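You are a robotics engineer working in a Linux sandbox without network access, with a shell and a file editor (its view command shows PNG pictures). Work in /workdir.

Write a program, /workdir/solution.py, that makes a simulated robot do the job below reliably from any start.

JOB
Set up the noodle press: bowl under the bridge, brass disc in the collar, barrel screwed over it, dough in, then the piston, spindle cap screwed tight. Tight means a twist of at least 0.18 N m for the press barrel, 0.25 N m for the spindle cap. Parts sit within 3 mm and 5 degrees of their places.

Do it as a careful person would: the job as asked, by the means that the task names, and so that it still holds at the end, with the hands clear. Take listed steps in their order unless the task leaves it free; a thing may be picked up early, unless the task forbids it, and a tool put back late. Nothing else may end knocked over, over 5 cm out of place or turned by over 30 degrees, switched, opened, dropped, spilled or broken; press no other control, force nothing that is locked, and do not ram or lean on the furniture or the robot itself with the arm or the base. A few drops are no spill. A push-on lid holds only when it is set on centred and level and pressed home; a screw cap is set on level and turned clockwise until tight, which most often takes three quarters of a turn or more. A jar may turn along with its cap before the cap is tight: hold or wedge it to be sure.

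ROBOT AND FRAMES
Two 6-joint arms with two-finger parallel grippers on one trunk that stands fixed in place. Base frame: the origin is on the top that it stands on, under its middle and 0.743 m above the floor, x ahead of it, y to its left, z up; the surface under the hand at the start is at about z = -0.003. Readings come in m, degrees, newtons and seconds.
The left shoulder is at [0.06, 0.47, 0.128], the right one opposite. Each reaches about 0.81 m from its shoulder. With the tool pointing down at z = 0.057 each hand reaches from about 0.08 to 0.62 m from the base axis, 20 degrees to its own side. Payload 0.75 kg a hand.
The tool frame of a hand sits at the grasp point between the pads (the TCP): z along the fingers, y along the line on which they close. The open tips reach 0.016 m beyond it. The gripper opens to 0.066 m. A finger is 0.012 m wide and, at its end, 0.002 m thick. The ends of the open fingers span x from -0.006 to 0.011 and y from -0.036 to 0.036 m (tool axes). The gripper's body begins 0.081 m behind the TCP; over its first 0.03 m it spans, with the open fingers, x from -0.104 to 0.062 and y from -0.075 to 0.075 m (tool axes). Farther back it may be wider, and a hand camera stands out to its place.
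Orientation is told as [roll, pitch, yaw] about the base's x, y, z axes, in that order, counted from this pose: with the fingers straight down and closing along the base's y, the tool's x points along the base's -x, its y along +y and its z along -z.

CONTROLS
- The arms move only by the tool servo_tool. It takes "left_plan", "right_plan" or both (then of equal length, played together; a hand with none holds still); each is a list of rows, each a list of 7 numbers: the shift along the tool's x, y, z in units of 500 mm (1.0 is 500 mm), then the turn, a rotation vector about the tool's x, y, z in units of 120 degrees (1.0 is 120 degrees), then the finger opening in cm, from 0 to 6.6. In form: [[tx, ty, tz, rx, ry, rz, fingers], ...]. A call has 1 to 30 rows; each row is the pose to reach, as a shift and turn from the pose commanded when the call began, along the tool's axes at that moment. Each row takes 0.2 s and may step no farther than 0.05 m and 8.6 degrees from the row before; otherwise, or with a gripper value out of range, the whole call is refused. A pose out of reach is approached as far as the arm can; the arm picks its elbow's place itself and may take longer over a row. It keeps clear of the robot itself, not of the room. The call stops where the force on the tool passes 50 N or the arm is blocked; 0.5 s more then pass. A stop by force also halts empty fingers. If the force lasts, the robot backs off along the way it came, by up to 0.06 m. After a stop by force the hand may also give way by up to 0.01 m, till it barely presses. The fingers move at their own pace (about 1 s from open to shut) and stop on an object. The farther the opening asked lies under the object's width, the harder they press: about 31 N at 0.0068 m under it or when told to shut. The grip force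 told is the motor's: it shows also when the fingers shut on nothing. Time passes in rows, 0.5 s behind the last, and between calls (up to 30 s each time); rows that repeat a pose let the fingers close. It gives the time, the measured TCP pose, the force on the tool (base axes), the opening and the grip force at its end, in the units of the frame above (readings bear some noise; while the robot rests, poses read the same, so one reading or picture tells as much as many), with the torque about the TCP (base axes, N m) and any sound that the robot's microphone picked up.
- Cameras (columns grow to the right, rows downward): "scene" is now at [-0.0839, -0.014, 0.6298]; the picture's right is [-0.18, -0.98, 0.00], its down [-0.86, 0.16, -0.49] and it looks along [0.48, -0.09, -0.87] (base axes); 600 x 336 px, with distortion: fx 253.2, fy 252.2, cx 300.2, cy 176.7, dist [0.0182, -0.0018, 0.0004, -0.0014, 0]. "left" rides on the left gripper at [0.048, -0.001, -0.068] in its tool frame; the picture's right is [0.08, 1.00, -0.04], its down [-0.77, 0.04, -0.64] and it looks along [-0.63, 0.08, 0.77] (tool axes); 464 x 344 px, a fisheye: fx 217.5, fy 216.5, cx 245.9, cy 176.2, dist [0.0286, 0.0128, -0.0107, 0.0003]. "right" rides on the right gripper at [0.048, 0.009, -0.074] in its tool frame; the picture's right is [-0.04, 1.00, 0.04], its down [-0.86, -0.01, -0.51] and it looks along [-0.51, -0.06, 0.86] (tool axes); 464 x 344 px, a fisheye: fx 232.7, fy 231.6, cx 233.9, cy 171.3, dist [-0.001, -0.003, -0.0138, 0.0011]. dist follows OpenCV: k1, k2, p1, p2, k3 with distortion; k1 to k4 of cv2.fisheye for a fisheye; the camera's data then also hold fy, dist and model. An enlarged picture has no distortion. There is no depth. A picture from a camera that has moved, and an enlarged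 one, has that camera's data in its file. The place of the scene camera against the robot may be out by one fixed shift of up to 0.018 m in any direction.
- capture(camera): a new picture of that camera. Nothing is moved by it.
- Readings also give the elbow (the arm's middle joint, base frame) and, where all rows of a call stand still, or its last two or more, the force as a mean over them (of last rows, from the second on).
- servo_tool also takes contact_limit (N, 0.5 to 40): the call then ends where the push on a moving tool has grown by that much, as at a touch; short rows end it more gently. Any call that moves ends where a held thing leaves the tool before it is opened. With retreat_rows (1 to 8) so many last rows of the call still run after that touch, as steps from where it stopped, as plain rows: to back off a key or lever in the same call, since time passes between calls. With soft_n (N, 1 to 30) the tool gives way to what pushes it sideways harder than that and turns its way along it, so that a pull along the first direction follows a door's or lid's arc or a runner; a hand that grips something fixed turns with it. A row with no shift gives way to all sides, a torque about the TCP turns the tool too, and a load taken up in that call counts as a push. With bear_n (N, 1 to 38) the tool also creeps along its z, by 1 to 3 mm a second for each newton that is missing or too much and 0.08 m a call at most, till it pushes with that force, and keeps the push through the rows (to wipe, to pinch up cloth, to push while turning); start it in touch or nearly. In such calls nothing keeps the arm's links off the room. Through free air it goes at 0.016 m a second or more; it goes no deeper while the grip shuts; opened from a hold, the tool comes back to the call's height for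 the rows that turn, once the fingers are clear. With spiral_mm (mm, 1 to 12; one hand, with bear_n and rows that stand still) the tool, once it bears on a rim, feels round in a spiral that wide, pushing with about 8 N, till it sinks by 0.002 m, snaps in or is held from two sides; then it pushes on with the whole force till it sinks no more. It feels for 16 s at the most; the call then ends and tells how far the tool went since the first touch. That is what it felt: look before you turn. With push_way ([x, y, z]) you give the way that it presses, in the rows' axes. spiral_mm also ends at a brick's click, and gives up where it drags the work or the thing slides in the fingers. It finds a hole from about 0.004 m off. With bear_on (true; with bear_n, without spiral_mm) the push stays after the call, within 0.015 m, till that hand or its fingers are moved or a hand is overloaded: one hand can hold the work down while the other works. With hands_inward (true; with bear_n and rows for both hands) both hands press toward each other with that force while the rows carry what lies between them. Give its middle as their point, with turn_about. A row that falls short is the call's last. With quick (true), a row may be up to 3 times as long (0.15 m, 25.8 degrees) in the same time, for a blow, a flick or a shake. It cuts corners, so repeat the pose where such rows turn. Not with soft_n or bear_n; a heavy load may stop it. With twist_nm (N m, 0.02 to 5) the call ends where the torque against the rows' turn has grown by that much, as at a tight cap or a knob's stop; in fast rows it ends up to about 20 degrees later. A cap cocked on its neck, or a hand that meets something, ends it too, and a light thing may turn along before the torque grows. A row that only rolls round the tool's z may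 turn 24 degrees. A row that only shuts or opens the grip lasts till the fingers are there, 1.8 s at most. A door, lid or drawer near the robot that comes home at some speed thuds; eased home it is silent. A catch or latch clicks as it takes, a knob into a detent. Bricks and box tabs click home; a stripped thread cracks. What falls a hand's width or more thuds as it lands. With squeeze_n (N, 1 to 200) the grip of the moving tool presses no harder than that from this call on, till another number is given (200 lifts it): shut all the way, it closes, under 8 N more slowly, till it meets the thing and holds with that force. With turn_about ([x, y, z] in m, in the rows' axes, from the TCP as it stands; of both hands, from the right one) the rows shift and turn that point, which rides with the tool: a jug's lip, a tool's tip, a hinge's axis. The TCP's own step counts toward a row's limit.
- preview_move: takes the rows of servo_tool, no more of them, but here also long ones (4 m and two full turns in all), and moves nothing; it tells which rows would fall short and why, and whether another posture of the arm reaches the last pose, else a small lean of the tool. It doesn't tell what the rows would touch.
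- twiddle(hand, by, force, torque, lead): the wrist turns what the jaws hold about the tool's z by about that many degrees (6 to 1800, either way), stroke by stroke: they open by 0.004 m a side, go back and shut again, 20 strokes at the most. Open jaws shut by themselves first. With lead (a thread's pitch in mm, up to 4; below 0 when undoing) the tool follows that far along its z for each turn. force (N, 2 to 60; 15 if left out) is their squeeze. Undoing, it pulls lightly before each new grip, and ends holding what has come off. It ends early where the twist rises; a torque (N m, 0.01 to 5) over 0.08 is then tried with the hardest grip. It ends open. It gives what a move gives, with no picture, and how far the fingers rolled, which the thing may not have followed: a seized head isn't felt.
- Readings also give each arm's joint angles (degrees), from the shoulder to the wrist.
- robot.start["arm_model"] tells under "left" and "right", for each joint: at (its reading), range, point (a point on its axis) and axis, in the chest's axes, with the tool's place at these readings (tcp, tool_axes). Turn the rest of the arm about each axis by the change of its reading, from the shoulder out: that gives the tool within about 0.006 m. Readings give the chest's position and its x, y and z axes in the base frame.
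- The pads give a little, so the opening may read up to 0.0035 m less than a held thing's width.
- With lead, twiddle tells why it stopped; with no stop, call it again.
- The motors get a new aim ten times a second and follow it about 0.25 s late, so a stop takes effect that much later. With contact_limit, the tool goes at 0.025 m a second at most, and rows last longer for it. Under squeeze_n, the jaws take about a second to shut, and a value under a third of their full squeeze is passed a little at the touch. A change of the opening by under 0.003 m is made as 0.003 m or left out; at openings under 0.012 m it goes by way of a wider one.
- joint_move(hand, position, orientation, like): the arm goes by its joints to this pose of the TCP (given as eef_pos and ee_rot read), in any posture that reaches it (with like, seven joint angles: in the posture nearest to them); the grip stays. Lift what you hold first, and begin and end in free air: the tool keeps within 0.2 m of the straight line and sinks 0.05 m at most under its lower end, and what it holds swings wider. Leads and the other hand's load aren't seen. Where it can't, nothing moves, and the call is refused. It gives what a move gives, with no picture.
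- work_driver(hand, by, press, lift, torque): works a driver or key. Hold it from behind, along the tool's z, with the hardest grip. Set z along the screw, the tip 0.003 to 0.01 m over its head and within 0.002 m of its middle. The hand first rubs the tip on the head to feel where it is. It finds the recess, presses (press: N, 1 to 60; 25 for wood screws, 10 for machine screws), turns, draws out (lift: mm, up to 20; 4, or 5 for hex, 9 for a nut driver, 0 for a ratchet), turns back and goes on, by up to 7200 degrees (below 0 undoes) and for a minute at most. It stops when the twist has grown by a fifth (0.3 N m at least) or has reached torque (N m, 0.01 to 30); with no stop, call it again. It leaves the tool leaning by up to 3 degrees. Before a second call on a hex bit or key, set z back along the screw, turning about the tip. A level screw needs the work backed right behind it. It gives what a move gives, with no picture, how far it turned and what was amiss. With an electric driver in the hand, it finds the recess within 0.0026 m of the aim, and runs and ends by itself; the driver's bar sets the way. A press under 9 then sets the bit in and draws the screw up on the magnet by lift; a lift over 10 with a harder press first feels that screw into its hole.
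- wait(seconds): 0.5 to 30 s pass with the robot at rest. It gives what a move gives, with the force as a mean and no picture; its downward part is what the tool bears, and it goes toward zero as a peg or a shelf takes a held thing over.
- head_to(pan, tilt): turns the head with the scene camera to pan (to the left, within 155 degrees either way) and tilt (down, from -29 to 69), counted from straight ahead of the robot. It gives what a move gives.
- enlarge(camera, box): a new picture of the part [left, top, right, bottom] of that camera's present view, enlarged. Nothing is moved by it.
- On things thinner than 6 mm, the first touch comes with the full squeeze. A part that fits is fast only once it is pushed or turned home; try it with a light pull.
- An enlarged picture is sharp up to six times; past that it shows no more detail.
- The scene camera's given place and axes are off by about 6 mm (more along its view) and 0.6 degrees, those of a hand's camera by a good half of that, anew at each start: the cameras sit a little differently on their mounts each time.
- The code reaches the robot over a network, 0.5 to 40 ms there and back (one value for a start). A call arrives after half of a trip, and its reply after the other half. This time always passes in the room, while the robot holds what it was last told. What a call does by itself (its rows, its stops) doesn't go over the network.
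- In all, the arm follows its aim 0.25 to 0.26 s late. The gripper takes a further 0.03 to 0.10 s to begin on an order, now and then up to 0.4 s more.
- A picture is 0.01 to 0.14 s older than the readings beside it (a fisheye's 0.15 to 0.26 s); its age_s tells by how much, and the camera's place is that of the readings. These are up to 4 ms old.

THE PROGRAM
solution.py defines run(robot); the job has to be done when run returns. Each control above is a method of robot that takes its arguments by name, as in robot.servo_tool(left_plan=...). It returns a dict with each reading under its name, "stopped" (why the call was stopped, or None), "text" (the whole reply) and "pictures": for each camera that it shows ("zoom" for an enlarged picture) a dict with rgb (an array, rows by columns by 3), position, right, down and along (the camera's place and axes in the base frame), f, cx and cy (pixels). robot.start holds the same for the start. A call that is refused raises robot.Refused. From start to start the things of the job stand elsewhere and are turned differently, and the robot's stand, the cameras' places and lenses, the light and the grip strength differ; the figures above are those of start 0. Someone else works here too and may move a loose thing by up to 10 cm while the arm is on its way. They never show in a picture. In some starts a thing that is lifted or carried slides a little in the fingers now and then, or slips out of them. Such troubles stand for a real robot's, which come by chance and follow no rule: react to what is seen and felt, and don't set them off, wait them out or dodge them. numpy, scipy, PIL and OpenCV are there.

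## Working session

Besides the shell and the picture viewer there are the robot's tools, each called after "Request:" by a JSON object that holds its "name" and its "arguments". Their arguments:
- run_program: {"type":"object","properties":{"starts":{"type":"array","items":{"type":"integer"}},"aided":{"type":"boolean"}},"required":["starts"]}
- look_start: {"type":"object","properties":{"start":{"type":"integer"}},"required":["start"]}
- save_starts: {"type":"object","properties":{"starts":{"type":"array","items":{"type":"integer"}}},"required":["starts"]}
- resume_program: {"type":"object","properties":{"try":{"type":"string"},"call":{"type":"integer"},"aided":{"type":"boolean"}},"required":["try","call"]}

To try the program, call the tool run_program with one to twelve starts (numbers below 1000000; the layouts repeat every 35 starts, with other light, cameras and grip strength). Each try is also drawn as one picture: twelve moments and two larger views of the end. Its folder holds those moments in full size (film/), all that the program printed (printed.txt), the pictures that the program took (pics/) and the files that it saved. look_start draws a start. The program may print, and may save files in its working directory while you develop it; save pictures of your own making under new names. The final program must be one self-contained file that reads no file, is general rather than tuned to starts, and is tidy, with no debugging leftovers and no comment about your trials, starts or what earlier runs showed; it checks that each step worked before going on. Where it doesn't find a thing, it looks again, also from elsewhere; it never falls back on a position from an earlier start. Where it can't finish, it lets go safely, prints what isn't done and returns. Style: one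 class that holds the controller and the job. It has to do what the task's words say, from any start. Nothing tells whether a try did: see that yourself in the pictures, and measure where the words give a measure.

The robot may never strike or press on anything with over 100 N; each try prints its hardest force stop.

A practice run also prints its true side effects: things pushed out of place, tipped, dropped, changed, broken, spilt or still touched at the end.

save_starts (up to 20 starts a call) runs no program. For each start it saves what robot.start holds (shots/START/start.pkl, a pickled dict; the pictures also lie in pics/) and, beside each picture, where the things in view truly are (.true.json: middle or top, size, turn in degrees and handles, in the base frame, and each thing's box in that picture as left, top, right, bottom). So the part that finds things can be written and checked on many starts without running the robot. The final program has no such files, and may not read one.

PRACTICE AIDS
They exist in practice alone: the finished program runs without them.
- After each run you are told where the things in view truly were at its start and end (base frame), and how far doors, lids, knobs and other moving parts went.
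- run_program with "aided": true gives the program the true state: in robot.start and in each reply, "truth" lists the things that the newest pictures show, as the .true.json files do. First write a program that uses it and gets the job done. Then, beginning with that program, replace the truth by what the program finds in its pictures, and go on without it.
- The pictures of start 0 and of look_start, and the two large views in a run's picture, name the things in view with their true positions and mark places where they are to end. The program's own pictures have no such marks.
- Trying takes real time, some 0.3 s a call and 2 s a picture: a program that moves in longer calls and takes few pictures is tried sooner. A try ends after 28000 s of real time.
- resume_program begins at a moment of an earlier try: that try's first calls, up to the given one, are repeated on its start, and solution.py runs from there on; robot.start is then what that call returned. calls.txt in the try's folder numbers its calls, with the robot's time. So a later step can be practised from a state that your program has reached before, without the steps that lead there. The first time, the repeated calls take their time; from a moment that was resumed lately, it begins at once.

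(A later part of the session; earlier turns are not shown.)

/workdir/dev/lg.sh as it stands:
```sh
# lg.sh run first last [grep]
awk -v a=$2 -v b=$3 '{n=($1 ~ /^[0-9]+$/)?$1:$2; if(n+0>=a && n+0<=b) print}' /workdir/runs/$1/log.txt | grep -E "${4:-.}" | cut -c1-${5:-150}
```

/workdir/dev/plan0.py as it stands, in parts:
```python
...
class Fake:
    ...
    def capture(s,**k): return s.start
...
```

Request:
{"name": "run_program", "arguments": {"starts": [1,6], "aided": true}}

```text
start 1: the program ran to its end; ended at 1131 s after 707 calls; force stops 0; side effects: np cap went on too early; picture: runs/023_start1/film.png
truly, at the start (base frame, m): noodle press stand middle [0.252, 0.051, 0.05], turned 90.0 degrees; blue-rimmed bowl middle [0.144, -0.114, 0.027], turned -72.0 degrees; press bridge middle [0.382, -0.127, 0.015], turned -159.0 degrees; brass noodle disc middle [0.474, 0.186, 0.013], turned -21.0 degrees; rice dough roll middle [0.453, 0.009, 0.027], turned 37.0 degrees; green piston middle [0.155, 0.186, 0.017], turned 126.0 degrees; press barrel middle [0.288, 0.449, 0.022], turned -86.0 degrees; spindle cap middle [0.141, 0.312, 0.02], turned -92.0 degrees; blue board middle [0.304, 0.063, 0.001], turned 84.0 degrees; slotted steel disc middle [0.412, 0.135, 0.013], turned 84.0 degrees
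truly, at the end (base frame, m): noodle press stand middle [0.253, 0.051, 0.05], turned 85.0 degrees; blue-rimmed bowl middle [0.252, 0.05, 0.04], turned -76.0 degrees; press bridge middle [0.253, 0.051, 0.08], turned -95.0 degrees; brass noodle disc middle [0.253, 0.051, 0.09], turned -54.0 degrees; rice dough roll middle [0.253, 0.052, 0.118], turned 31.0 degrees; green piston middle [0.253, 0.051, 0.15], turned 133.0 degrees; press barrel middle [0.253, 0.051, 0.125], turned -92.0 degrees; spindle cap middle [0.145, 0.306, 0.021], turned -93.0 degrees; slotted steel disc middle [0.418, 0.132, 0.013], turned 84.0 degrees; red gift box left inner wall middle [0.431, 0.779, -0.002], turned to -0.0 degrees (shut 90.0, open 0.0)
truly, parts that move: red gift box left inner wall turns from 90 (shut) to 0 (open) degrees: -0 at the start, -0 to -0 on the way, -0 at the end; red gift box left wall top turns from 90 (shut) to 0 (open) degrees: -0 at the start, -0 to -0 on the way, -0 at the end; red gift box left back ear turns from 90 (shut) to 0 (open) degrees: 0 at the start, 0 to 0 on the way, 0 at the end; red gift box left lid wing turns from 90 (shut) to 0 (open) degrees: 0 at the start, 0 to 0 on the way, 0 at the end; red gift box left outer wall turns from 90 (shut) to 0 (open) degrees: -0 at the start, -0 to -0 on the way, -0 at the end
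Setback: the cap is not in the hand
Setback: the cap is not in the hand
Setback: the cap is not in the hand
Setback: the cap is not in the hand
Setback: the cap is not in the hand
Setback: the cap is not in the hand
Setback: the cap is not in the hand
Setback: the cap is not in the hand
Setback: the cap is not in the hand
Setback: the cap is not in the hand
Setback: the cap is not in the hand
Setback: the cap is not in the hand
Setback: the cap is not in the hand
Setback: the cap is not in the hand
Not done: cap

start 6: the program ran to its end; ended at 1004 s after 624 calls; force stops 0; side effects: np cap on the floor; np base is still touched; np barrel is still touched; np board hangs over the edge; picture: runs/023_start6/film.png
truly, at the start (base frame, m): noodle press stand middle [0.254, 0.194, 0.051], turned -2.0 degrees; blue-rimmed bowl middle [0.253, -0.062, 0.027], turned -152.0 degrees; press bridge middle [0.421, -0.187, 0.014], turned 105.0 degrees; brass noodle disc middle [0.18, -0.164, 0.013], turned 119.0 degrees; rice dough roll middle [0.419, 0.154, 0.027], turned -145.0 degrees; green piston middle [0.498, 0.233, 0.017], turned 128.0 degrees; press barrel middle [0.292, 0.431, 0.023], turned 76.0 degrees; spindle cap middle [0.452, 0.336, 0.021], turned -176.0 degrees; blue board middle [0.34, -0.026, 0.0], turned 88.0 degrees; slotted steel disc middle [0.437, 0.054, 0.013], turned 88.0 degrees
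truly, at the end (base frame, m): noodle press stand middle [0.486, 0.112, 0.05], turned -43.0 degrees; blue-rimmed bowl middle [0.484, 0.112, 0.04], turned 138.0 degrees; press bridge middle [0.486, 0.111, 0.083], turned 137.0 degrees; brass noodle disc middle [0.485, 0.111, 0.093], turned 87.0 degrees; rice dough roll middle [0.638, -0.03, 0.027], turned -169.0 degrees; green piston middle [0.742, 0.01, 0.017], turned 104.0 degrees; press barrel middle [0.482, 0.108, 0.13], turned -95.0 degrees; spindle cap middle [0.955, 0.041, -0.724], turned 141.0 degrees; slotted steel disc middle [0.614, -0.129, 0.013], turned 64.0 degrees; blue board middle [0.493, -0.163, 0.0], turned 64.0 degrees
truly, parts that move: red gift box left lid wing turns from 90 (shut) to 0 (open) degrees: 0 at the start, 0 to 0 on the way, 0 at the end; red gift box left back ear turns from 90 (shut) to 0 (open) degrees: 0 at the start, 0 to 0 on the way, 0 at the end; red gift box left inner wall turns from 90 (shut) to 0 (open) degrees: -0 at the start, -0 to -0 on the way, -0 at the end; red gift box tuck flap turns from 90 (shut) to 0 (open) degrees: -0 at the start, -0 to -0 on the way, -0 at the end; red gift box left wall top turns from 90 (shut) to 0 (open) degrees: -0 at the start, -0 to -0 on the way, -0 at the end; red gift box lid turns from 90 (shut) to 0 (open) degrees: -0 at the start, -0 to -0 on the way, -0 at the end; red gift box left outer wall turns from 90 (shut) to 0 (open) degrees: -0 at the start, -0 to -0 on the way, -0 at the end; red gift box back wall turns from 90 (shut) to 0 (open) degrees: -0 at the start, -0 to -0 on the way, -0 at the end
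Setback: the bowl is not where it was
Setback: stopped in row 6 (right hand): the held thing left the tool; the commanded pose is now the measured one
Setback: stopped in row 18 (left hand): the held thing left the tool; the commanded pose is now the measured one
Setback: row 1 steps farther than a row can; nothing moved
Setback: row 1 steps farther than a row can; nothing moved
Setback: a pose is out of reach
Setback: a pose is out of reach
Setback: a pose is out of reach
Setback: a pose is out of reach
Setback: a pose is out of reach
Setback: a pose is out of reach
Setback: a pose is out of reach
Setback: a pose is out of reach
Setback: a pose is out of reach
Setback: a pose is out of reach
Setback: a pose is out of reach
Setback: a pose is out of reach
Not done: barrel, dough, piston, cap
```

```bash
cd /workdir; grep -E "^=|TEXT|REFUSED" runs/023_start6/log.txt | cut -c1-220
```

```text
== 4 t7.8 real6 cpu0 top9.7 size1.000 checkpoint bowl
= 19 seek scene [('stand', [254.0, 196.0, 9.0], 1), ('bowl', [255.0, -56.0, 10.0], 0), ('bridge', [421.0, -177.0, 11.0], 1), ('disc', [185.0, -158.0, 9.0], 0), ('barrel', [329.0, 416.0, 29.0], 93), ('dough', [415.0, 158.
= 21 bracket left True [3.1 1.5 -1.6 -0.1 -0. -0.]
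= 26 calibrated left [0.1 -0.3 0.3 -2.1 0.7 5.2] [0.9 0.6 0.2 0.1 -0. -0.] [2.8 1.5 -1.4 -0. 0.1 -0.1]
== 27 t44.9 real60 cpu22 top5.6 size1.015 checkpoint bowl
= 38 bracket right True [-4.1 2.1 0.2 -0.3 -0.2 0.]
= 43 calibrated right [0. -0.3 0.2 1.5 -0.3 1.5] [2.7 -0.1 0.3 -0.1 0.2 0.] [-4.4 1.9 0.2 -0.4 -0. 0.]
== 44 t63.8 real81 cpu25 top4.3 size1.017 checkpoint bowl
= route bowl cost 0.2 ('left', 18) None
== 57 t73.2 SETBACK the bowl is not where it was ['pick', 'grasp', 'sight']
== 58 t78.5 real98 cpu29 top4.1 size1.017 checkpoint bowl
= 73 seek scene [('bowl', [285.0, -115.0, 5.0], 0)]
= route bowl cost 0.2 ('left', 18) None
= 94 seated bowl True [-0.6 -1.4 -0.] 0.7
= 100 seated bowl True [-0.5 -1.3 -0.3] 0.6
== 102 t129.0 real164 cpu39 top3.1 size1.018 checkpoint bridge
= route bridge cost 4.6 ('right', 0) [235. 0. 3.01]
TEXT 119 ['stopped in row 6 (right hand): the held thing left the tool; the commanded pose is now the measured one']
== 119 t146.9 SETBACK stopped in row 6 (right hand): the held thing left the tool; the commanded pose is now the measured one ['pick', 'reach', 'move', 'expect']
== 123 t156.1 real189 cpu42 top3.0 size1.017 checkpoint bridge
= 137 seek scene [('bridge', [418.0, -185.0, 4.0], 1)]
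= route bridge cost 4.7 ('right', 0) [235. 0. 2.91]
== 155 t195.6 real233 cpu49 top2.9 size1.017 checkpoint bridge
= route bridge cost 0.8 ('left', 0) None
= 182 seated bridge True [0.6 -0.6 0.3] 0.4
= 188 seated bridge True [0.7 -0.2 0.1] 0.5
== 190 t243.9 real294 cpu56 top3.2 size1.018 checkpoint disc
= route disc cost 2.0 ('left', 30) None
= 219 seated disc True [-0.5 0.3 1.] 0.1
= 225 seated disc True [-0.2 0.4 0.5] 0.3
== 227 t297.4 real360 cpu63 top3.7 size1.018 checkpoint barrel
= route barrel cost 3.5 ('left', 60) None
TEXT 243 ['stopped in row 18 (left hand): the held thing left the tool; the commanded pose is now the measured one']
== 243 t316.5 SETBACK stopped in row 18 (left hand): the held thing left the tool; the commanded pose is now the measured one ['insert', 'carry', 'travel', 'move', 'expect']
== 247 t325.0 real391 cpu66 top3.5 size1.018 checkpoint barrel
= 259 seek scene [('barrel', [317.0, 395.0, 22.0], 93)]
= route barrel cost 1.7 ('left', 45) None
= 282 seated barrel True [0.3 -0.9 4.1] 0.3
= 288 seated barrel True [-0. -0.2 3.7] 0.3
== 290 t384.1 real472 cpu75 top3.5 size1.018 checkpoint barrel
= 295 screwing barrel left 56 0 (60, np.True_)
= 314 stroke 330 False [-0. -0.2 2.]
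TEXT 323 ['stopped in row 22 (left hand): the torque grew by the amount asked; the commanded pose is now the measured one']
= 326 stroke 276 True [-0.1 -0.1 0.3]
TEXT 333 ['stopped in row 16 (left hand): the held thing left the tool; the commanded pose is now the measured one']
= 336 stroke 84 False [0.1 -0. 0.3]
TEXT 342 ['stopped in row 16 (left hand): the held thing left the tool; the commanded pose is now the measured one']
= 345 stroke 84 False [9.5 -0.1 1.4]
TEXT 351 ['stopped in row 14 (left hand): the held thing left the tool; the commanded pose is now the measured one']
= 354 stroke 78 False [-6.3 -0.7 4.5]
TEXT 360 ['stopped in row 7 (left hand): the torque grew by the amount asked; the commanded pose is now the measured one']
= 363 stroke 18 True [-0.2 -0.1 0.3]
TEXT 369 ['stopped in row 5 (left hand): the torque grew by the amount asked; the commanded pose is now the measured one']
= 372 stroke 12 True [-0.2 -0. 0.2]
REFUSED 374 servo_tool row 1 steps farther than a row can; nothing moved
== 378 t571.4 real927 cpu84 top3.4 size1.018 checkpoint barrel
= 393 seek scene [('dough', [458.0, 134.0, 3.0], 1), ('piston', [548.0, 209.0, -5.0], 1), ('cap', [510.0, 266.0, 36.0], 109), ('steel disc', [497.0, 35.0, -26.0], 3)]
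= 393 screwing barrel left 56 0 (60, np.True_)
TEXT 406 ['stopped in row 12 (left hand): the held thing left the tool; the commanded pose is now the measured one']
= 409 stroke 66 False [-0.2 -0. 0.3]
TEXT 415 ['stopped in row 16 (left hand): the held thing left the tool; the commanded pose is now the measured one']
= 418 stroke 84 False [0.2 -0.2 0.9]
TEXT 425 ['stopped in row 12 (left hand): the held thing left the tool; the commanded pose is now the measured one']
= 428 stroke 66 False [0.2 -0.1 0.8]
TEXT 434 ['stopped in row 15 (left hand): the held thing left the tool; the commanded pose is now the measured one']
= 437 stroke 78 False [0.1 -0. 0.3]
TEXT 443 ['stopped in row 11 (left hand): the held thing left the tool; the commanded pose is now the measured one']
= 446 stroke 60 False [0.1 0. 0.3]
TEXT 452 ['stopped in row 16 (left hand): the held thing left the tool; the commanded pose is now the measured one']
= 455 stroke 84 False [0.2 -0.1 0.7]
TEXT 461 ['stopped in row 12 (left hand): the held thing left the tool; the commanded pose is now the measured one']
= 464 stroke 60 False [0.2 -0.2 0.6]
TEXT 471 ['stopped in row 8 (left hand): the torque grew by the amount asked; the commanded pose is now the measured one']
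= 474 stroke 30 True [0.2 -0. 0.3]
TEXT 481 ['stopped in row 13 (left hand): the held thing left the tool; the commanded pose is now the measured one']
= 484 stroke 66 False [-0.1 -0.1 0.]
TEXT 490 ['stopped in row 16 (left hand): the held thing left the tool; the commanded pose is now the measured one']
= 493 stroke 90 False [7.8 -0.7 0.7]
TEXT 499 ['stopped in row 16 (left hand): the held thing left the tool; the commanded pose is now the measured one']
= 502 stroke 78 False [-11.3 -2.2 -3.1]
TEXT 508 ['stopped in row 11 (left hand): the held thing left the tool; the commanded pose is now the measured one']
= 511 stroke 54 False [-0.3 -0. 0.6]
TEXT 519 ['heard: thud, thud', 'stopped in row 16 (left hand): the held thing left the tool; the commanded pose is now the measured one']
= 522 stroke 84 False [9.8 -1.1 3.6]
TEXT 528 ['stopped in row 14 (left hand): the held thing left the tool; the commanded pose is now the measured one']
= 531 stroke 72 False [-8.2 -2. 0.2]
TEXT 537 ['stopped in row 14 (left hand): the held thing left the tool; the commanded pose is now the measured one']
= 540 stroke 72 False [-10.1 -1. -0.4]
TEXT 546 ['stopped in row 11 (left hand): the held thing left the tool; the commanded pose is now the measured one']
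= 549 stroke 54 False [-0.2 -0. 0.2]
TEXT 555 ['stopped in row 12 (left hand): the held thing left the tool; the commanded pose is now the measured one']
= 558 stroke 60 False [-0.3 0.1 -0.4]
TEXT 564 ['stopped in row 16 (left hand): the held thing left the tool; the commanded pose is now the measured one']
= 567 stroke 90 False [11.7 -0.8 2.2]
REFUSED 569 servo_tool row 1 steps farther than a row can; nothing moved
== 573 t932.0 real1823 cpu111 top3.3 size1.017 checkpoint barrel
= 586 seek scene [('dough', [625.0, -5.0, -5.0], 1), ('piston', None), ('cap', None), ('steel disc', [607.0, -106.0, -7.0], 1)]
= 586 screwing barrel left 27 10 (60, np.True_)
TEXT 600 ['stopped in row 19 (left hand): the held thing left the tool; the commanded pose is now the measured one']
= 603 stroke 102 False [3.6 -2.6 -0.3]
TEXT 606 ['left hand out of reach, approached as far as the arm can: row 1 (row 1: the arm is stretched; short by 0.011 m and 4.0 degrees)']
TEXT 613 ['left hand out of reach, approached as far as the arm can: row 1 (row 1: joint 5 at its end (1 is at the shoulder); short by 0.005 m and 2.0 degrees)']
== 613 t991.2 SETBACK a pose is out of reach ['screw', 'stroke', 'stroke', 'reach', 'expect']
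== 614 t992.3 SETBACK a pose is out of reach ['reach', 'expect']
== 615 t993.4 SETBACK a pose is out of reach ['reach', 'expect']
== 616 t994.6 SETBACK a pose is out of reach ['reach', 'expect']
== 617 t995.7 SETBACK a pose is out of reach ['reach', 'expect']
== 618 t996.8 SETBACK a pose is out of reach ['reach', 'expect']
== 619 t997.9 SETBACK a pose is out of reach ['reach', 'expect']
== 620 t999.0 SETBACK a pose is out of reach ['reach', 'expect']
== 621 t1000.2 SETBACK a pose is out of reach ['reach', 'expect']
== 622 t1001.3 SETBACK a pose is out of reach ['reach', 'expect']
== 623 t1002.4 SETBACK a pose is out of reach ['reach', 'expect']
== 624 t1003.5 SETBACK a pose is out of reach ['reach', 'expect']
== 624 t1003.5 real1971 cpu120 top3.3 size1.017 end ['barrel', 'dough', 'piston', 'cap']
```

View /workdir/runs/023_start6/film.png

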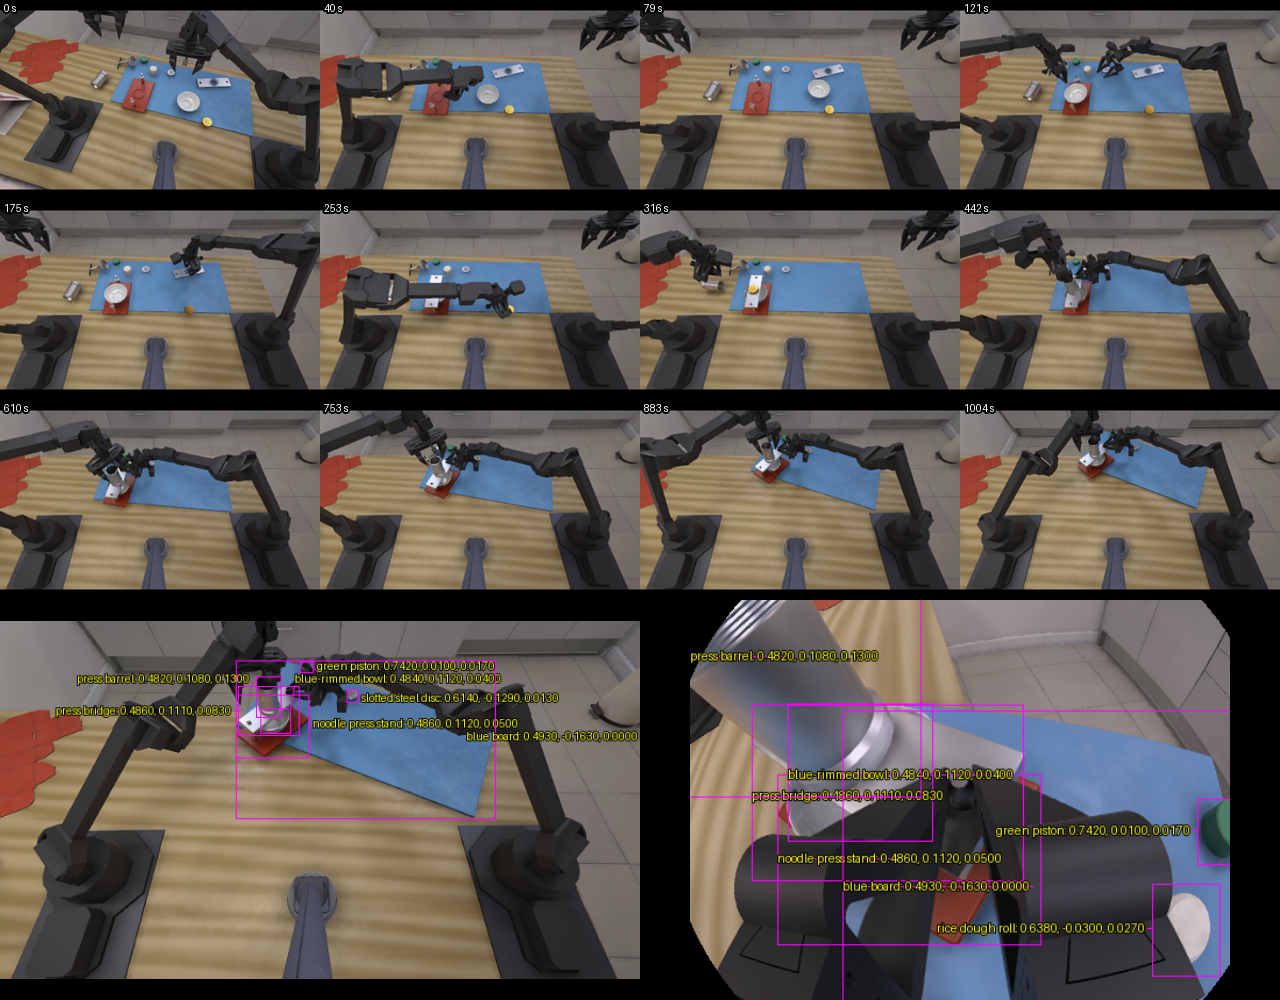

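```bash
cd /workdir && sh dev/lg.sh 023_start6 295 378 2>&1 | cut -c1-170 | head -110
```

```text
 295 look scene steel disc sc 0.59 sh 1.00 odd 0 [-0. -0.1 0.6 0.1 0.1 -0.] 
= 295 screwing barrel left 56 0 (60, np.True_)
 296 move right n24 t391.3 [-8. 592. -136.] miss [-2.3 -0.4 -13.5 -1.4 0.1 0.6] F [-5. -8. 2.] Mz 0.15 w 64.9 
 297 look right bridge sc 0.81 sh 0.42 odd 1 [-1.4 -0.1 0.3 0.8 -0.5 -0.1] err [-2.5 3.5 -0.8] tilt 0.5/1
 298 move right n1 t392.5 [-1. 20. 2.] miss [0.4 0.2 0.6 -0.1 0. -0.2] F [-7. -9. 1.] Mz 0.11 w 23.6 
 299 look right bridge sc 0.86 sh 0.24 odd 0 [0.3 -0.1 0.1 0.1 -0.1 -0.] err [-2.4 3.6 -0.8] tilt 0.5/1
 300 move right n7 t394.9 [-1. 8. -6.] miss [3.9 -1. -0.5 0. -0.2 -0.1] F [-7. -10. 1.] Mz -0.04 w 23.6 
 301 move right n7 t397.0 [-4. 1. 1.] miss [-1.6 -0.9 -0.2 -0. 0.3 -0.] F [-5. -10. 1.] Mz 0.09 w 23.6 
 302 move right n7 t399.1 [1. 1. 0.] miss [0.4 0.3 0.5 0.1 -0.1 0.2] F [-6. -10. 1.] Mz 0.09 w 23.6 
 302 settled in 3 [-0.2 -0. 0.4 0.1 -0. 0.2]
 303 move right n6 t401.0 [-2. 19. -12.] miss [0.7 0.1 -0.3 -0.1 -0.1 -0.1] F [-6. -10. 2.] Mz 0.13 w 23.6 
 304 grip right 0.0 -> 9.5 32.6
 305 move left n21 t407.2 [-95. -248. -48.] miss [-0.4 0.9 -3.1 0.9 -0.6 -0.4] F [0. -1. 2.] Mz -0.04 w 65.6 
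 306 look left barrel sc 0.79 sh 0.92 odd 0 [0.5 -0.7 -0.1 0.6 -0. -0.] err [-3.2 3.4 -1.3] tilt 0.7/1
 307 move left n7 t409.6 [-0. -1. -7.] miss [-0.5 0.7 -1.7 0.2 0.1 0.2] F [-1. -1. 4.] Mz 0.05 w 65.6 
 307 settled in 1 [-0.5 0.7 -1.6 0.2 0.1 0.2]
 308 move left n6 t411.5 [1. -1. -26.] miss [-0. 0.8 -1.2 0.3 0.2 0.2] F [0. 0. 3.] Mz 0.05 w 65.6 
 309 grip left 0.0 -> 50.0 32.7
 311 move left n56 t425.7 [-0. -1. -2.] miss [-0.2 0.4 0.4 0.1 0.1 -0.2] F [-0. 2. 3.] Mz 0.02 w 49.8 {'twist_nm': 0.28}
 312 grip left 66.0 -> 65.8 0.1
 313 move left n4 t428.5 [-1. 0. 36.] miss [0. 0.2 2.1 -0.4 -0.2 0.2] F [0. -0. -3.] Mz 0.02 w 65.8 
 314 look left bridge sc 0.92 sh 0.29 odd 1 [0.2 0.5 -0.6 -0.2 -0.3 0.7] err [-2.6 3.4 -0.8] tilt 0.7/1
 314 look left barrel sc 0.78 sh 0.92 odd 0 [-0. 0.3 -0.4 0.1 -0. 0.] err [-2.3 3.5 -0.6] tilt 0.8/1
= 314 stroke 330 False [-0. -0.2 2.]
 316 move left n57 t441.9 [-0. 0. 2.] miss [0.9 -3.5 -1. -0.1 0.2 -0.] F [-2. 2. -2.] Mz 0.01 w 65.8 
 317 look left barrel sc 0.79 sh 0.92 odd 0 [-0.2 0.1 0.4 -0.1 0.1 0.] err [-2.1 3.7 -0.7] tilt 0.7/1
 318 move left n7 t444.2 [-0. 4. -9.] miss [1.3 -1.5 -1.4 -0.1 -0.2 0.] F [0. 1. 3.] Mz 0.0 w 65.8 
 319 move left n7 t446.4 [-1. 2. 1.] miss [0.8 -0.3 -1. 0.1 -0. 0.4] F [-0. -0. 2.] Mz 0.03 w 65.8 
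 319 settled in 2 [0.8 -0.3 -1. 0.1 -0.1 0.4]
 320 move left n6 t448.3 [-0. -0. -27.] miss [-0.1 -0.3 0.8 0.1 0.2 0.2] F [-1. 0. 3.] Mz 0.01 w 65.8 
 321 grip left 0.0 -> 50.6 32.7
TEXT 323 ['stopped in row 22 (left hand): the torque grew by the amount asked; the commanded pose is now the measured one']
 323 move left n56 t464.7 [0. 0. -5.] miss [2.1 1.3 3. -0. 2.3 53.7] F [0. 2. -0.] Mz -0.09 w 50.4 {'twist_nm': 0.28}
 324 grip left 66.0 -> 66.0 0.0
 325 move left n4 t467.6 [-1. 1. 36.] miss [-0.4 1.1 -0.8 0.3 0.1 0.3] F [-0. -1. -4.] Mz -0.02 w 66.0 
 326 look left bridge sc 0.85 sh 0.25 odd 2 [-0.5 0.6 -0. 1.3 -0.5 -1.7] err [-1.8 3.5 -0.6] tilt 0.5/1
 326 look left barrel sc 0.81 sh 0.92 odd 0 [-0.2 0.2 0.1 0.2 0.1 0.1] err [-2.8 3.5 -1.2] tilt 0.9/1
= 326 stroke 276 True [-0.1 -0.1 0.3]
 328 move left n48 t479.1 [-2. -2. 2.] miss [-0.3 -1.3 -2.1 0.2 0.2 -0.1] F [-2. 5. -2.] Mz 0.02 w 66.0 
 329 look left barrel sc 0.80 sh 0.92 odd 0 [0.5 0.4 0.6 0. 0.4 0.2] err [-2.6 4. -1.3] tilt 0.7/1
 330 move left n7 t481.4 [1. 2. -8.] miss [0.1 -0.9 -2.3 0.2 -0. -0.1] F [1. -1. 3.] Mz -0.03 w 66.0 
 330 settled in 1 [0.1 -0.8 -2.2 0.2 -0. -0.1]
 331 move left n6 t483.3 [0. 1. -26.] miss [-0.5 -0. -0.6 0. 0.3 -0.] F [0. 0. 3.] Mz -0.02 w 66.0 
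 332 grip left 0.0 -> 50.7 32.1
TEXT 333 ['stopped in row 16 (left hand): the held thing left the tool; the commanded pose is now the measured one']
 333 move left n56 t490.0 [1. -0. -3.] miss [-15.1 -9.4 1.7 -3.1 -5.2 -115.4] F [1. -4. 2.] Mz -0.04 w 0.0 {'twist_nm': 0.28}
 334 grip left 66.0 -> 66.0 0.1
 335 move left n4 t493.5 [0. 1. 36.] miss [-0.3 0.8 -0.5 0.3 0.1 -0.] F [2. -1. -4.] Mz -0.01 w 66.0 
 336 look left bridge sc 0.75 sh 0.35 odd 60 [-9.1 11. 8.2 -2.9 -1.1 3.9] err [-2.7 3.7 -1.1] tilt 3.1/1
 336 look left barrel sc 0.82 sh 0.86 odd 4 [-0. 0.8 -0.7 2.8 -2.2 1.9] err [-1.9 3.7 -1.3] tilt 0.5/1
= 336 stroke 84 False [0.1 -0. 0.3]
 337 move left n15 t497.8 [32. 6. 4.] miss [0.5 -1.2 -3. 0.2 -0. 0.1] F [-4. 5. -4.] Mz -0.03 w 66.0 
 338 look left barrel sc 0.78 sh 0.92 odd 0 [0.7 -0.2 0.2 0.1 -0.3 0.4] err [-2.4 3.6 -1.5] tilt 0.6/1
 339 move left n7 t500.1 [-1. 1. -7.] miss [0.2 0.7 1.1 0. 0. -0.2] F [0. -1. 4.] Mz 0.01 w 66.0 
 339 settled in 1 [0.2 0.7 1.1 0. 0.1 -0.2]
 340 move left n6 t502.1 [1. -0. -29.] miss [0.1 1. 0.1 0.2 0.1 0.2] F [1. 0. 2.] Mz -0.01 w 66.0 
 341 grip left 0.0 -> 50.7 32.6
TEXT 342 ['stopped in row 16 (left hand): the held thing left the tool; the commanded pose is now the measured one']
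 342 move left n56 t509.1 [0. -1. -3.] miss [-13.6 -10.3 1.8 -0.9 -3.5 -115.2] F [0. -2. 1.] Mz -0.03 w 0.0 {'twist_nm': 0.28}
 343 grip left 66.0 -> 66.0 0.0
 344 move left n4 t512.5 [-1. 0. 36.] miss [0.5 1.1 -1.2 0.4 0.1 0.1] F [0. -1. -3.] Mz -0.02 w 66.0 
 345 look left bridge sc 0.65 sh 0.38 odd 7 [-0.5 -3.8 0.1 -0.1 0.6 2.8] err [-21.1 8.2 -1.9] tilt 1.8/1
 345 look left barrel sc 0.56 sh 0.79 odd 21 [-11.1 13.2 7.3 0.5 0.2 0.1] err [-1.1 5.5 -0.2] tilt 0.2/1
= 345 stroke 84 False [9.5 -0.1 1.4]
 346 move left n15 t517.0 [32. 4. 6.] miss [0.3 -0.7 -0.7 0.1 -0.1 -0.3] F [-4. 4. -3.] Mz -0.03 w 66.0 
 347 look left barrel sc 0.76 sh 0.94 odd 2 [1.8 -1.3 -0. 0.6 -0.7 0.] err [-2.6 4.9 -0.7] tilt 0.5/1
 348 move left n7 t519.3 [-2. 0. -10.] miss [0.6 0.9 -0.3 -0.3 -0. 0.1] F [-1. -0. 2.] Mz -0.01 w 66.0 
 348 settled in 1 [0.5 0.8 -0.3 -0.3 -0. 0.1]
 349 move left n6 t521.2 [0. -0. -28.] miss [0.1 -0.8 -0.5 0. -0. 0.] F [-0. 2. 2.] Mz 0.01 w 66.0 
 350 grip left 0.0 -> 50.0 33.0
TEXT 351 ['stopped in row 14 (left hand): the held thing left the tool; the commanded pose is now the measured one']
 351 move left n56 t526.4 [-0. 1. -2.] miss [-16.1 -8.1 4.2 -0.7 -1.6 -107.] F [1. -2. 1.] Mz 0.02 w 0.0 {'twist_nm': 0.28}
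 352 grip left 66.0 -> 66.0 0.0
 353 move left n4 t529.8 [-0. -0. 36.] miss [0.3 0.4 -2.1 0.3 0.1 0.1] F [1. -1. -3.] Mz 0.0 w 66.0 
 354 look left bridge sc 0.72 sh 0.34 odd 12 [-13.9 11.7 13.8 -1.6 1.1 4.4] err [-3.2 4.9 -4.6] tilt 3.0/1
 354 look left barrel sc 0.84 sh 0.90 odd 33 [-9.2 7.3 5. 0.2 -2.1 2.3] err [-2.5 3.9 -1.1] tilt 0.3/1
= 354 stroke 78 False [-6.3 -0.7 4.5]
 355 move left n14 t534.0 [29. 5. 3.] miss [0.4 0.2 -0.5 -0.2 -0.3 -0.1] F [-3. 5. -1.] Mz 0.03 w 66.0 
 356 look left barrel sc 0.73 sh 0.97 odd 0 [-0.1 -0.2 0.2 0.2 -0.5 0.2] err [-2.8 4. -1.2] tilt 0.6/1
 357 move left n7 t536.3 [-1. 0. -10.] miss [0.8 0.1 -0.2 0.1 0.2 0.2] F [-2. 1. 1.] Mz -0.01 w 66.0 
 357 settled in 1 [0.8 0.2 -0.2 0.1 0.2 0.2]
 358 move left n6 t538.2 [-0. 1. -28.] miss [-0.6 0.5 1.3 0. 0.1 0.1] F [0. -1. 3.] Mz 0.0 w 66.0 
 359 grip left 0.0 -> 49.8 32.9
TEXT 360 ['stopped in row 7 (left hand): the torque grew by the amount asked; the commanded pose is now the measured one']
 360 move left n56 t541.5 [0. -0. -4.] miss [0.4 -1.2 3.8 -0.1 -0.2 -47.1] F [2. -2. -1.] Mz -0.13 w 50.0 {'twist_nm': 0.28}
 361 grip left 66.0 -> 66.0 0.1
 362 move left n4 t544.3 [-1. -1. 36.] miss [0. 0.5 -1.4 0.5 0.3 0.2] F [0. -1. -4.] Mz -0.01 w 66.0 
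 363 look left bridge sc 0.78 sh 0.37 odd 3 [5.8 3.3 -3.4 3.5 0.4 0.8] err [-2.6 3.7 -0.4] tilt 0.6/1
 363 look left barrel sc 0.75 sh 0.93 odd 1 [-0.9 1.3 0.3 -0.2 0.1 -0.2] err [-2.5 3.4 -1.] tilt 0.5/1
= 363 stroke 18 True [-0.2 -0.1 0.3]
 364 move left n3 t546.2 [1. 3. 4.] miss [-0. 0. 0.1 -0.2 -0.2 -0.2] F [5. -7. 2.] Mz -0.01 w 66.0 
 365 look left barrel sc 0.76 sh 0.86 odd 0 [0.2 -0.4 0.7 -0. 0.1 -0.] err [-2.6 3.3 -1.4] tilt 0.5/1
 366 move left n7 t548.6 [0. -0. -11.] miss [0.4 1. -0. 0.3 0.1 0.1] F [0. 0. 3.] Mz -0.02 w 66.0 
 366 settled in 1 [0.4 1.1 0. 0.3 0.1 0.1]
 367 move left n6 t550.5 [0. -1. -28.] miss [-0.2 -0.9 0.7 -0.1 0.1 0.5] F [1. 0. 2.] Mz 0.04 w 66.0 
 368 grip left 0.0 -> 50.8 33.2
TEXT 369 ['stopped in row 5 (left hand): the torque grew by the amount asked; the commanded pose is now the measured one']
 369 move left n56 t553.8 [-0. 1. -4.] miss [-0.1 -2. 2.1 -0.5 -2.6 -44.] F [2. -2. 4.] Mz -0.17 w 49.7 {'twist_nm': 0.28}
 370 grip left 66.0 -> 65.7 0.0
 371 move left n4 t556.6 [-1. 1. 36.] miss [0. 0.8 -1.6 0.1 -0. 0.3] F [1. -1. -4.] Mz 0.0 w 65.7 
 372 look left bridge sc 0.77 sh 0.33 odd 0 [0.3 0. -0.3 0.6 -0.5 0.5] err [-3.2 4.1 -0.6] tilt 0.8/1
 372 look left barrel sc 0.73 sh 0.92 odd 0 [0. 0.2 -0.3 -0.2 -0.1 -0.] err [-2.8 4.2 -1.2] tilt 0.5/1
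= 372 stroke 12 True [-0.2 -0. 0.2]
 373 grip right 23.8 -> 23.5 0.1
REFUSED 374 servo_tool row 1 steps farther than a row can; nothing moved
 375 grip right 33.5 -> 33.5 0.0
 376 move right n3 t561.5 [2. -26. 15.] miss [-2.6 51.9 -18.5 1. 0.6 -0.2] F [8. 12. 4.] Mz 0.1 w 33.5 
 377 move left n17 t565.7 [48. 256. 59.] miss [-0.6 -1.1 0.1 -0.5 0.2 -0.1] F [4. -1. 1.] Mz 0.03 w 65.7 
 378 move right n25 t571.4 [-26. -641. 169.] miss [-1.1 -2. -2.6 -0.2 -0.5 -0.1] F [6. 0. 3.] Mz 0.04 w 66.0 
== 378 t571.4 real927 cpu84 top3.4 size1.018 checkpoint barrel
```

```bash
cd /workdir && grep -E "^=|TEXT|REFUSED" runs/023_start1/log.txt | cut -c1-160 | head -70
```

```text
== 4 t8.3 real7 cpu0 top9.7 size1.000 checkpoint bowl
= 19 seek scene [('stand', [246.0, 60.0, 7.0], 0), ('bowl', [135.0, -106.0, 7.0], 1), ('bridge', [376.0, -121.0, 8.0], 0), ('disc', [472.0, 197.0, 7.0], 1), ('b
= 21 bracket left True [3.3 0.4 2.1 0.1 0.1 -0.1]
= 27 calibrated left [1.4 -0.1 -0.3 -3.2 -2.5 -1.4] [-7.5 4.1 0.1 0. 0.1 -0.] [3.7 0.3 1.8 -0. -0. -0.1]
== 29 t54.1 real66 cpu22 top7.8 size0.972 checkpoint bowl
= 40 bracket right True [-1.6 -0.7 -0.3 -0.1 -0.1 0.1]
= 47 calibrated right [-1.6 -0.3 -0.9 6.2 1.1 -1.4] [1. -2.6 0.1 -0.1 -0. -0.] [-1.7 -0.5 -0.3 0.1 0. 0.1]
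== 48 t86.2 real94 cpu26 top7.6 size0.970 checkpoint bowl
= route bowl cost 0.2 ('left', 18) None
= 80 seated bowl True [0.8 0.9 0.4] 0.4
= 86 seated bowl True [1.1 -0.6 -0.1] 0.6
== 88 t140.9 real159 cpu34 top8.2 size0.968 checkpoint bridge
= route bridge cost 1.9 ('right', 15) None
= 115 seated bridge True [-0.8 0.5 0.1] 0.3
= 121 seated bridge True [-0.8 0.6 0.] 0.0
== 123 t186.3 real214 cpu41 top8.3 size0.968 checkpoint disc
= route disc cost 1.1 ('left', 0) None
= 154 seated disc True [-0.8 0.3 1.9] 0.6
= 160 seated disc True [-0.5 0.3 0.4] 0.0
== 162 t238.2 real275 cpu49 top8.6 size0.967 checkpoint barrel
= route barrel cost 4.8 ('left', 75) None
= 191 seated barrel True [0.6 -0.4 4.7] 0.3
= 197 seated barrel True [-0.1 -0.1 4.1] 0.1
== 200 t304.9 real361 cpu56 top8.7 size0.968 checkpoint barrel
= 205 screwing barrel left 56 0 (60, np.True_)
= 224 stroke 330 False [0.1 0.2 2.6]
TEXT 231 ['stopped in row 18 (left hand): the torque grew by the amount asked; the commanded pose is now the measured one']
= 234 stroke 96 True [0. 0.1 1.9]
= 244 stroke 330 False [-0.1 0.3 0.5]
TEXT 251 ['stopped in row 19 (left hand): the held thing left the tool; the commanded pose is now the measured one']
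= 254 stroke 102 False [-0.1 0.2 0.]
TEXT 260 ['stopped in row 17 (left hand): the held thing left the tool; the commanded pose is now the measured one']
= 263 stroke 90 False [-0.1 0.2 -0.]
TEXT 269 ['stopped in row 4 (left hand): the torque grew by the amount asked; the commanded pose is now the measured one']
= 272 stroke 12 True [0.1 -0. 0.1]
TEXT 278 ['stopped in row 17 (left hand): the held thing left the tool; the commanded pose is now the measured one']
= 281 stroke 90 False [-0. 0. 0.2]
TEXT 288 ['stopped in row 16 (left hand): the held thing left the tool; the commanded pose is now the measured one']
= 291 stroke 90 False [-0.1 0. 0.2]
TEXT 297 ['stopped in row 16 (left hand): the held thing left the tool; the commanded pose is now the measured one']
= 300 stroke 84 False [-0.1 0. 0.2]
TEXT 307 ['stopped in row 7 (left hand): the torque grew by the amount asked; the commanded pose is now the measured one']
= 310 stroke 24 True [0.1 0. 0.]
TEXT 316 ['stopped in row 18 (left hand): the held thing left the tool; the commanded pose is now the measured one']
= 319 stroke 96 False [-0. 0. 0.2]
= 323 seated barrel True [0.1 0. 0.5] 0.0
= 323 seated barrel True [0.1 0. 0.5] 0.0
== 325 t565.6 real986 cpu69 top9.0 size0.967 checkpoint dough
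= 338 seek scene [('cap', [193.0, 307.0, 42.0], 111), ('steel disc', [421.0, 137.0, 8.0], 0)]
= route dough cost 2.5 ('left', 15) None
= 361 seated dough True [0.8 0.5 50.] 0.2
= 367 seated dough True [0.3 0.9 0.] 0.7
== 369 t630.9 real1073 cpu81 top8.9 size0.967 checkpoint piston
= route piston cost 1.0 ('left', 0) None
= 395 seated piston True [-0.1 0.8 16.5] 0.9
= 401 seated piston True [0.5 0.2 -0.5] 0.1
== 403 t681.7 real1134 cpu88 top9.1 size0.967 checkpoint cap
= route cap cost 3.3 ('left', 60) None
TEXT 413 ["left hand out of reach, approached as far as the arm can: row 1 (row 1: the arm would meet the robot's body; short by 0.004 m and 0.0 degrees)"]
== 414 t697.1 SETBACK the cap is not in the hand ['pick', 'expect']
== 419 t709.4 real1157 cpu90 top8.9 size0.967 checkpoint cap
= 428 seek scene [('cap', [193.0, 306.0, 42.0], 111)]
= route cap cost 3.3 ('left', 60) None
TEXT 435 ["left hand out of reach, approached as far as the arm can: row 2 (row 2: the arm would meet the robot's body; short by 0.006 m and 0.0 degrees)"]
== 436 t729.3 SETBACK the cap is not in the hand ['pick', 'expect']
== 441 t741.5 real1189 cpu96 top8.8 size0.967 checkpoint cap
= 450 seek scene [('cap', [193.0, 306.0, 42.0], 111)]
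= route cap cost 3.3 ('left', 60) None
TEXT 457 ["left hand out of reach, approached as far as the arm can: row 1 (row 1: the arm would meet the robot's body; short by 0.004 m and 0.0 degrees)"]
== 458 t761.3 SETBACK the cap is not in the hand ['pick', 'expect']
```

```bash
cd /workdir && cat > solution.py <<'E'
import numpy as np
np.set_printoptions(suppress=True,precision=2,linewidth=200)
def run(robot):
    def show(r):
        c=robot.capture(camera='scene'); t={x['name']:x for x in c['truth']}
        g=lambda n:(np.round(np.array(t[n]['centre'])*1000,1).tolist(),t[n]['yaw'],t[n]['tilt']) if n in t else None
        print(r['left_joint angles'][4:],np.round(np.array(r['left_eef_pos'])*1000,1),r['left_ft_torque'][2],np.round(r['left_contact_force']),r['left_width'],np.round(np.array(r['right_eef_pos'])*1000),g('noodle press stand'),g('press barrel'),(r['stopped'] or '')[:60])
    show(robot.start)
    for k in range(2): show(robot.servo_tool(left_plan=[[0,0,0.7*(i+1)/20/500,0,0,(i+1)*6/120,0] for i in range(20)]))
    for k in range(22): 
        r=robot.servo_tool(left_plan=[[0,0,0,0,0,5/120,0]]); show(r)
        if r['left_width']<0.03: break
E
sed -n 320,324p runs/023_start6/calls.txt | cut -c1-150
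```

```text
320 448.3 s servo_tool
321 450.1 s servo_tool
322 460.0 s servo_tool
323 464.7 s servo_tool
324 466.1 s servo_tool
```

Request:
{"name": "resume_program", "arguments": {"try": "023_start6", "call": 321, "aided": true}}

```text
start 6: the program ran to its end; ended at 473 s after 37 calls; force stops 0; side effects: np base is still touched; np bridge is still touched; np barrel is still touched; picture: runs/024_start6/film.png
truly, at the start (base frame, m): noodle press stand middle [0.254, 0.194, 0.051], turned -2.0 degrees; blue-rimmed bowl middle [0.253, -0.062, 0.027], turned -152.0 degrees; press bridge middle [0.421, -0.187, 0.014], turned 105.0 degrees; brass noodle disc middle [0.18, -0.164, 0.013], turned 119.0 degrees; rice dough roll middle [0.419, 0.154, 0.027], turned -145.0 degrees; green piston middle [0.498, 0.233, 0.017], turned 128.0 degrees; press barrel middle [0.292, 0.431, 0.023], turned 76.0 degrees; spindle cap middle [0.452, 0.336, 0.021], turned -176.0 degrees; blue board middle [0.34, -0.026, 0.0], turned 88.0 degrees; slotted steel disc middle [0.437, 0.054, 0.013], turned 88.0 degrees
truly, at the end (base frame, m): noodle press stand middle [0.235, 0.204, 0.05], turned -3.0 degrees; blue-rimmed bowl middle [0.235, 0.202, 0.04], turned 178.0 degrees; press bridge middle [0.234, 0.204, 0.083], turned 177.0 degrees; brass noodle disc middle [0.233, 0.206, 0.093], turned 130.0 degrees; rice dough roll middle [0.419, 0.154, 0.027], turned -145.0 degrees; green piston middle [0.498, 0.233, 0.017], turned 128.0 degrees; press barrel middle [0.233, 0.209, 0.13], turned -55.0 degrees; spindle cap middle [0.452, 0.336, 0.021], turned -176.0 degrees; slotted steel disc middle [0.437, 0.054, 0.013], turned 88.0 degrees;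 blue board middle [0.34, -0.026, 0.0], turned 88.0 degrees
truly, parts that move: red gift box left lid wing turns from 90 (shut) to 0 (open) degrees: 0 at the start, 0 to 0 on the way, 0 at the end; red gift box left back ear turns from 90 (shut) to 0 (open) degrees: 0 at the start, 0 to 0 on the way, 0 at the end; red gift box left inner wall turns from 90 (shut) to 0 (open) degrees: -0 at the start, -0 to -0 on the way, -0 at the end; red gift box tuck flap turns from 90 (shut) to 0 (open) degrees: -0 at the start, -0 to -0 on the way, -0 at the end; red gift box left wall top turns from 90 (shut) to 0 (open) degrees: -0 at the start, -0 to -0 on the way, -0 at the end; red gift box lid turns from 90 (shut) to 0 (open) degrees: -0 at the start, -0 to -0 on the way, -0 at the end; red gift box left outer wall turns from 90 (shut) to 0 (open) degrees: -0 at the start, -0 to -0 on the way, -0 at the end; red gift box back wall turns from 90 (shut) to 0 (open) degrees: -0 at the start, -0 to -0 on the way, -0 at the end
, 51.0], -2.0, 1) ([253.0, 194.0, 130.0], -19.0, 1) 
[2.5, 76.4, -83.4] [248.1 191.  171. ] 0.03 [ 3. -3.  7.] 0.0503 [323. 183.  93.] ([254.0, 194.0, 51.0], -2.0, 1) ([253.0, 194.0, 130.0], -24.0, 1) 
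[2.5, 76.4, -88.4] [248.1 191.1 171. ] 0.01 [ 2. -2.  6.] 0.0503 [323. 183.  93.] ([254.0, 194.0, 51.0], -2.0, 1) ([253.0, 194.0, 130.0], -29.0, 1) 
[2.5, 76.4, -93.3] [248.1 191.1 171. ] 0.04 [ 2. -2.  6.] 0.0503 [323. 183.  93.] ([254.0, 194.0, 51.0], -2.0, 1) ([253.0, 194.0, 130.0], -34.0, 1) 
[2.5, 76.4, -97.8] [248.2 191.2 170.9] 0.11 [ 1. -2.  6.] 0.0503 [323. 183.  93.] ([254.0, 194.0, 51.0], -2.0, 1) ([253.0, 194.0, 130.0], -38.0, 1) 
[2.5, 76.4, -102.8] [248.2 191.2 170.9] 0.13 [0. 1. 5.] 0.0503 [323. 183.  93.] ([254.0, 194.0, 51.0], -2.0, 1) ([253.0, 194.0, 130.0], -43.0, 1) 
[2.5, 76.4, -107.8] [248.2 191.3 170.9] 0.17 [ 1. -2.  6.] 0.0503 [323. 183.  93.] ([254.0, 194.0, 51.0], -2.0, 1) ([253.0, 194.0, 130.0], -48.0, 1) 
[2.5, 76.4, -112.5] [248.2 191.3 170.9] 0.16 [-1.  1.  4.] 0.0503 [323. 183.  93.] ([254.0, 194.0, 51.0], -2.0, 1) ([253.0, 194.0, 130.0], -53.0, 1) 
[2.5, 76.4, -114.8] [248.4 191.7 170.8] 0.56 [ 0. -1.  4.] 0.0503 [323. 183.  93.] ([254.0, 194.0, 51.0], -2.0, 1) ([253.0, 194.0, 130.0], -55.0, 1) 
[2.3, 76.2, -120.0] [250.6 192.3 170.8] 0.51 [ 2. -3.  4.] 0.0507 [323. 183.  93.] ([254.0, 194.0, 51.0], -2.0, 1) ([253.0, 195.0, 130.0], -55.0, 1) 
[2.3, 75.9, -126.7] [252.1 192.4 170.7] 0.29 [ 3. -1.  2.] 0.0497 [323. 183.  93.] ([254.0, 195.0, 51.0], -2.0, 1) ([252.0, 195.0, 130.0], -55.0, 1) 
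[2.3, 75.9, -130.8] [253.5 192.7 170.8] 0.41 [ 4. -3.  4.] 0.0494 [323. 183.  93.] ([253.0, 195.0, 51.0], -2.0, 1) ([251.0, 196.0, 130.0], -55.0, 1) 
[2.1, 75.8, -134.8] [254.6 193.  170.9] 0.53 [ 3. -3.  4.] 0.0494 [322. 184.  93.] ([253.0, 196.0, 51.0], -3.0, 1) ([251.0, 196.0, 130.0], -56.0, 1) 
[2.0, 75.6, -142.9] [255.6 193.2 170.7] 0.11 [5. 1. 1.] 0.046 [319. 185.  93.] ([250.0, 197.0, 51.0], -3.0, 1) ([248.0, 199.0, 130.0], -55.0, 1) 
[2.0, 75.6, -146.6] [255.8 193.1 170.9] 0.12 [ 5. -0.  0.] 0.0452 [318. 186.  93.] ([249.0, 198.0, 51.0], -3.0, 1) ([247.0, 199.0, 130.0], -55.0, 1) 
[1.9, 75.6, -150.5] [255.8 193.1 170.9] 0.41 [ 7. -5.  5.] 0.0444 [317. 186.  93.] ([248.0, 199.0, 51.0], -3.0, 1) ([246.0, 200.0, 130.0], -55.0, 2) 
[1.8, 75.6, -158.9] [259.  194.1 172. ] -0.02 [-1.  0. -0.] 0.0 [304. 191.  94.] ([235.0, 204.0, 50.0], -3.0, 1) ([233.0, 209.0, 130.0], -55.0, 6) stopped in row 1 (left hand): the held thing left the tool;
```

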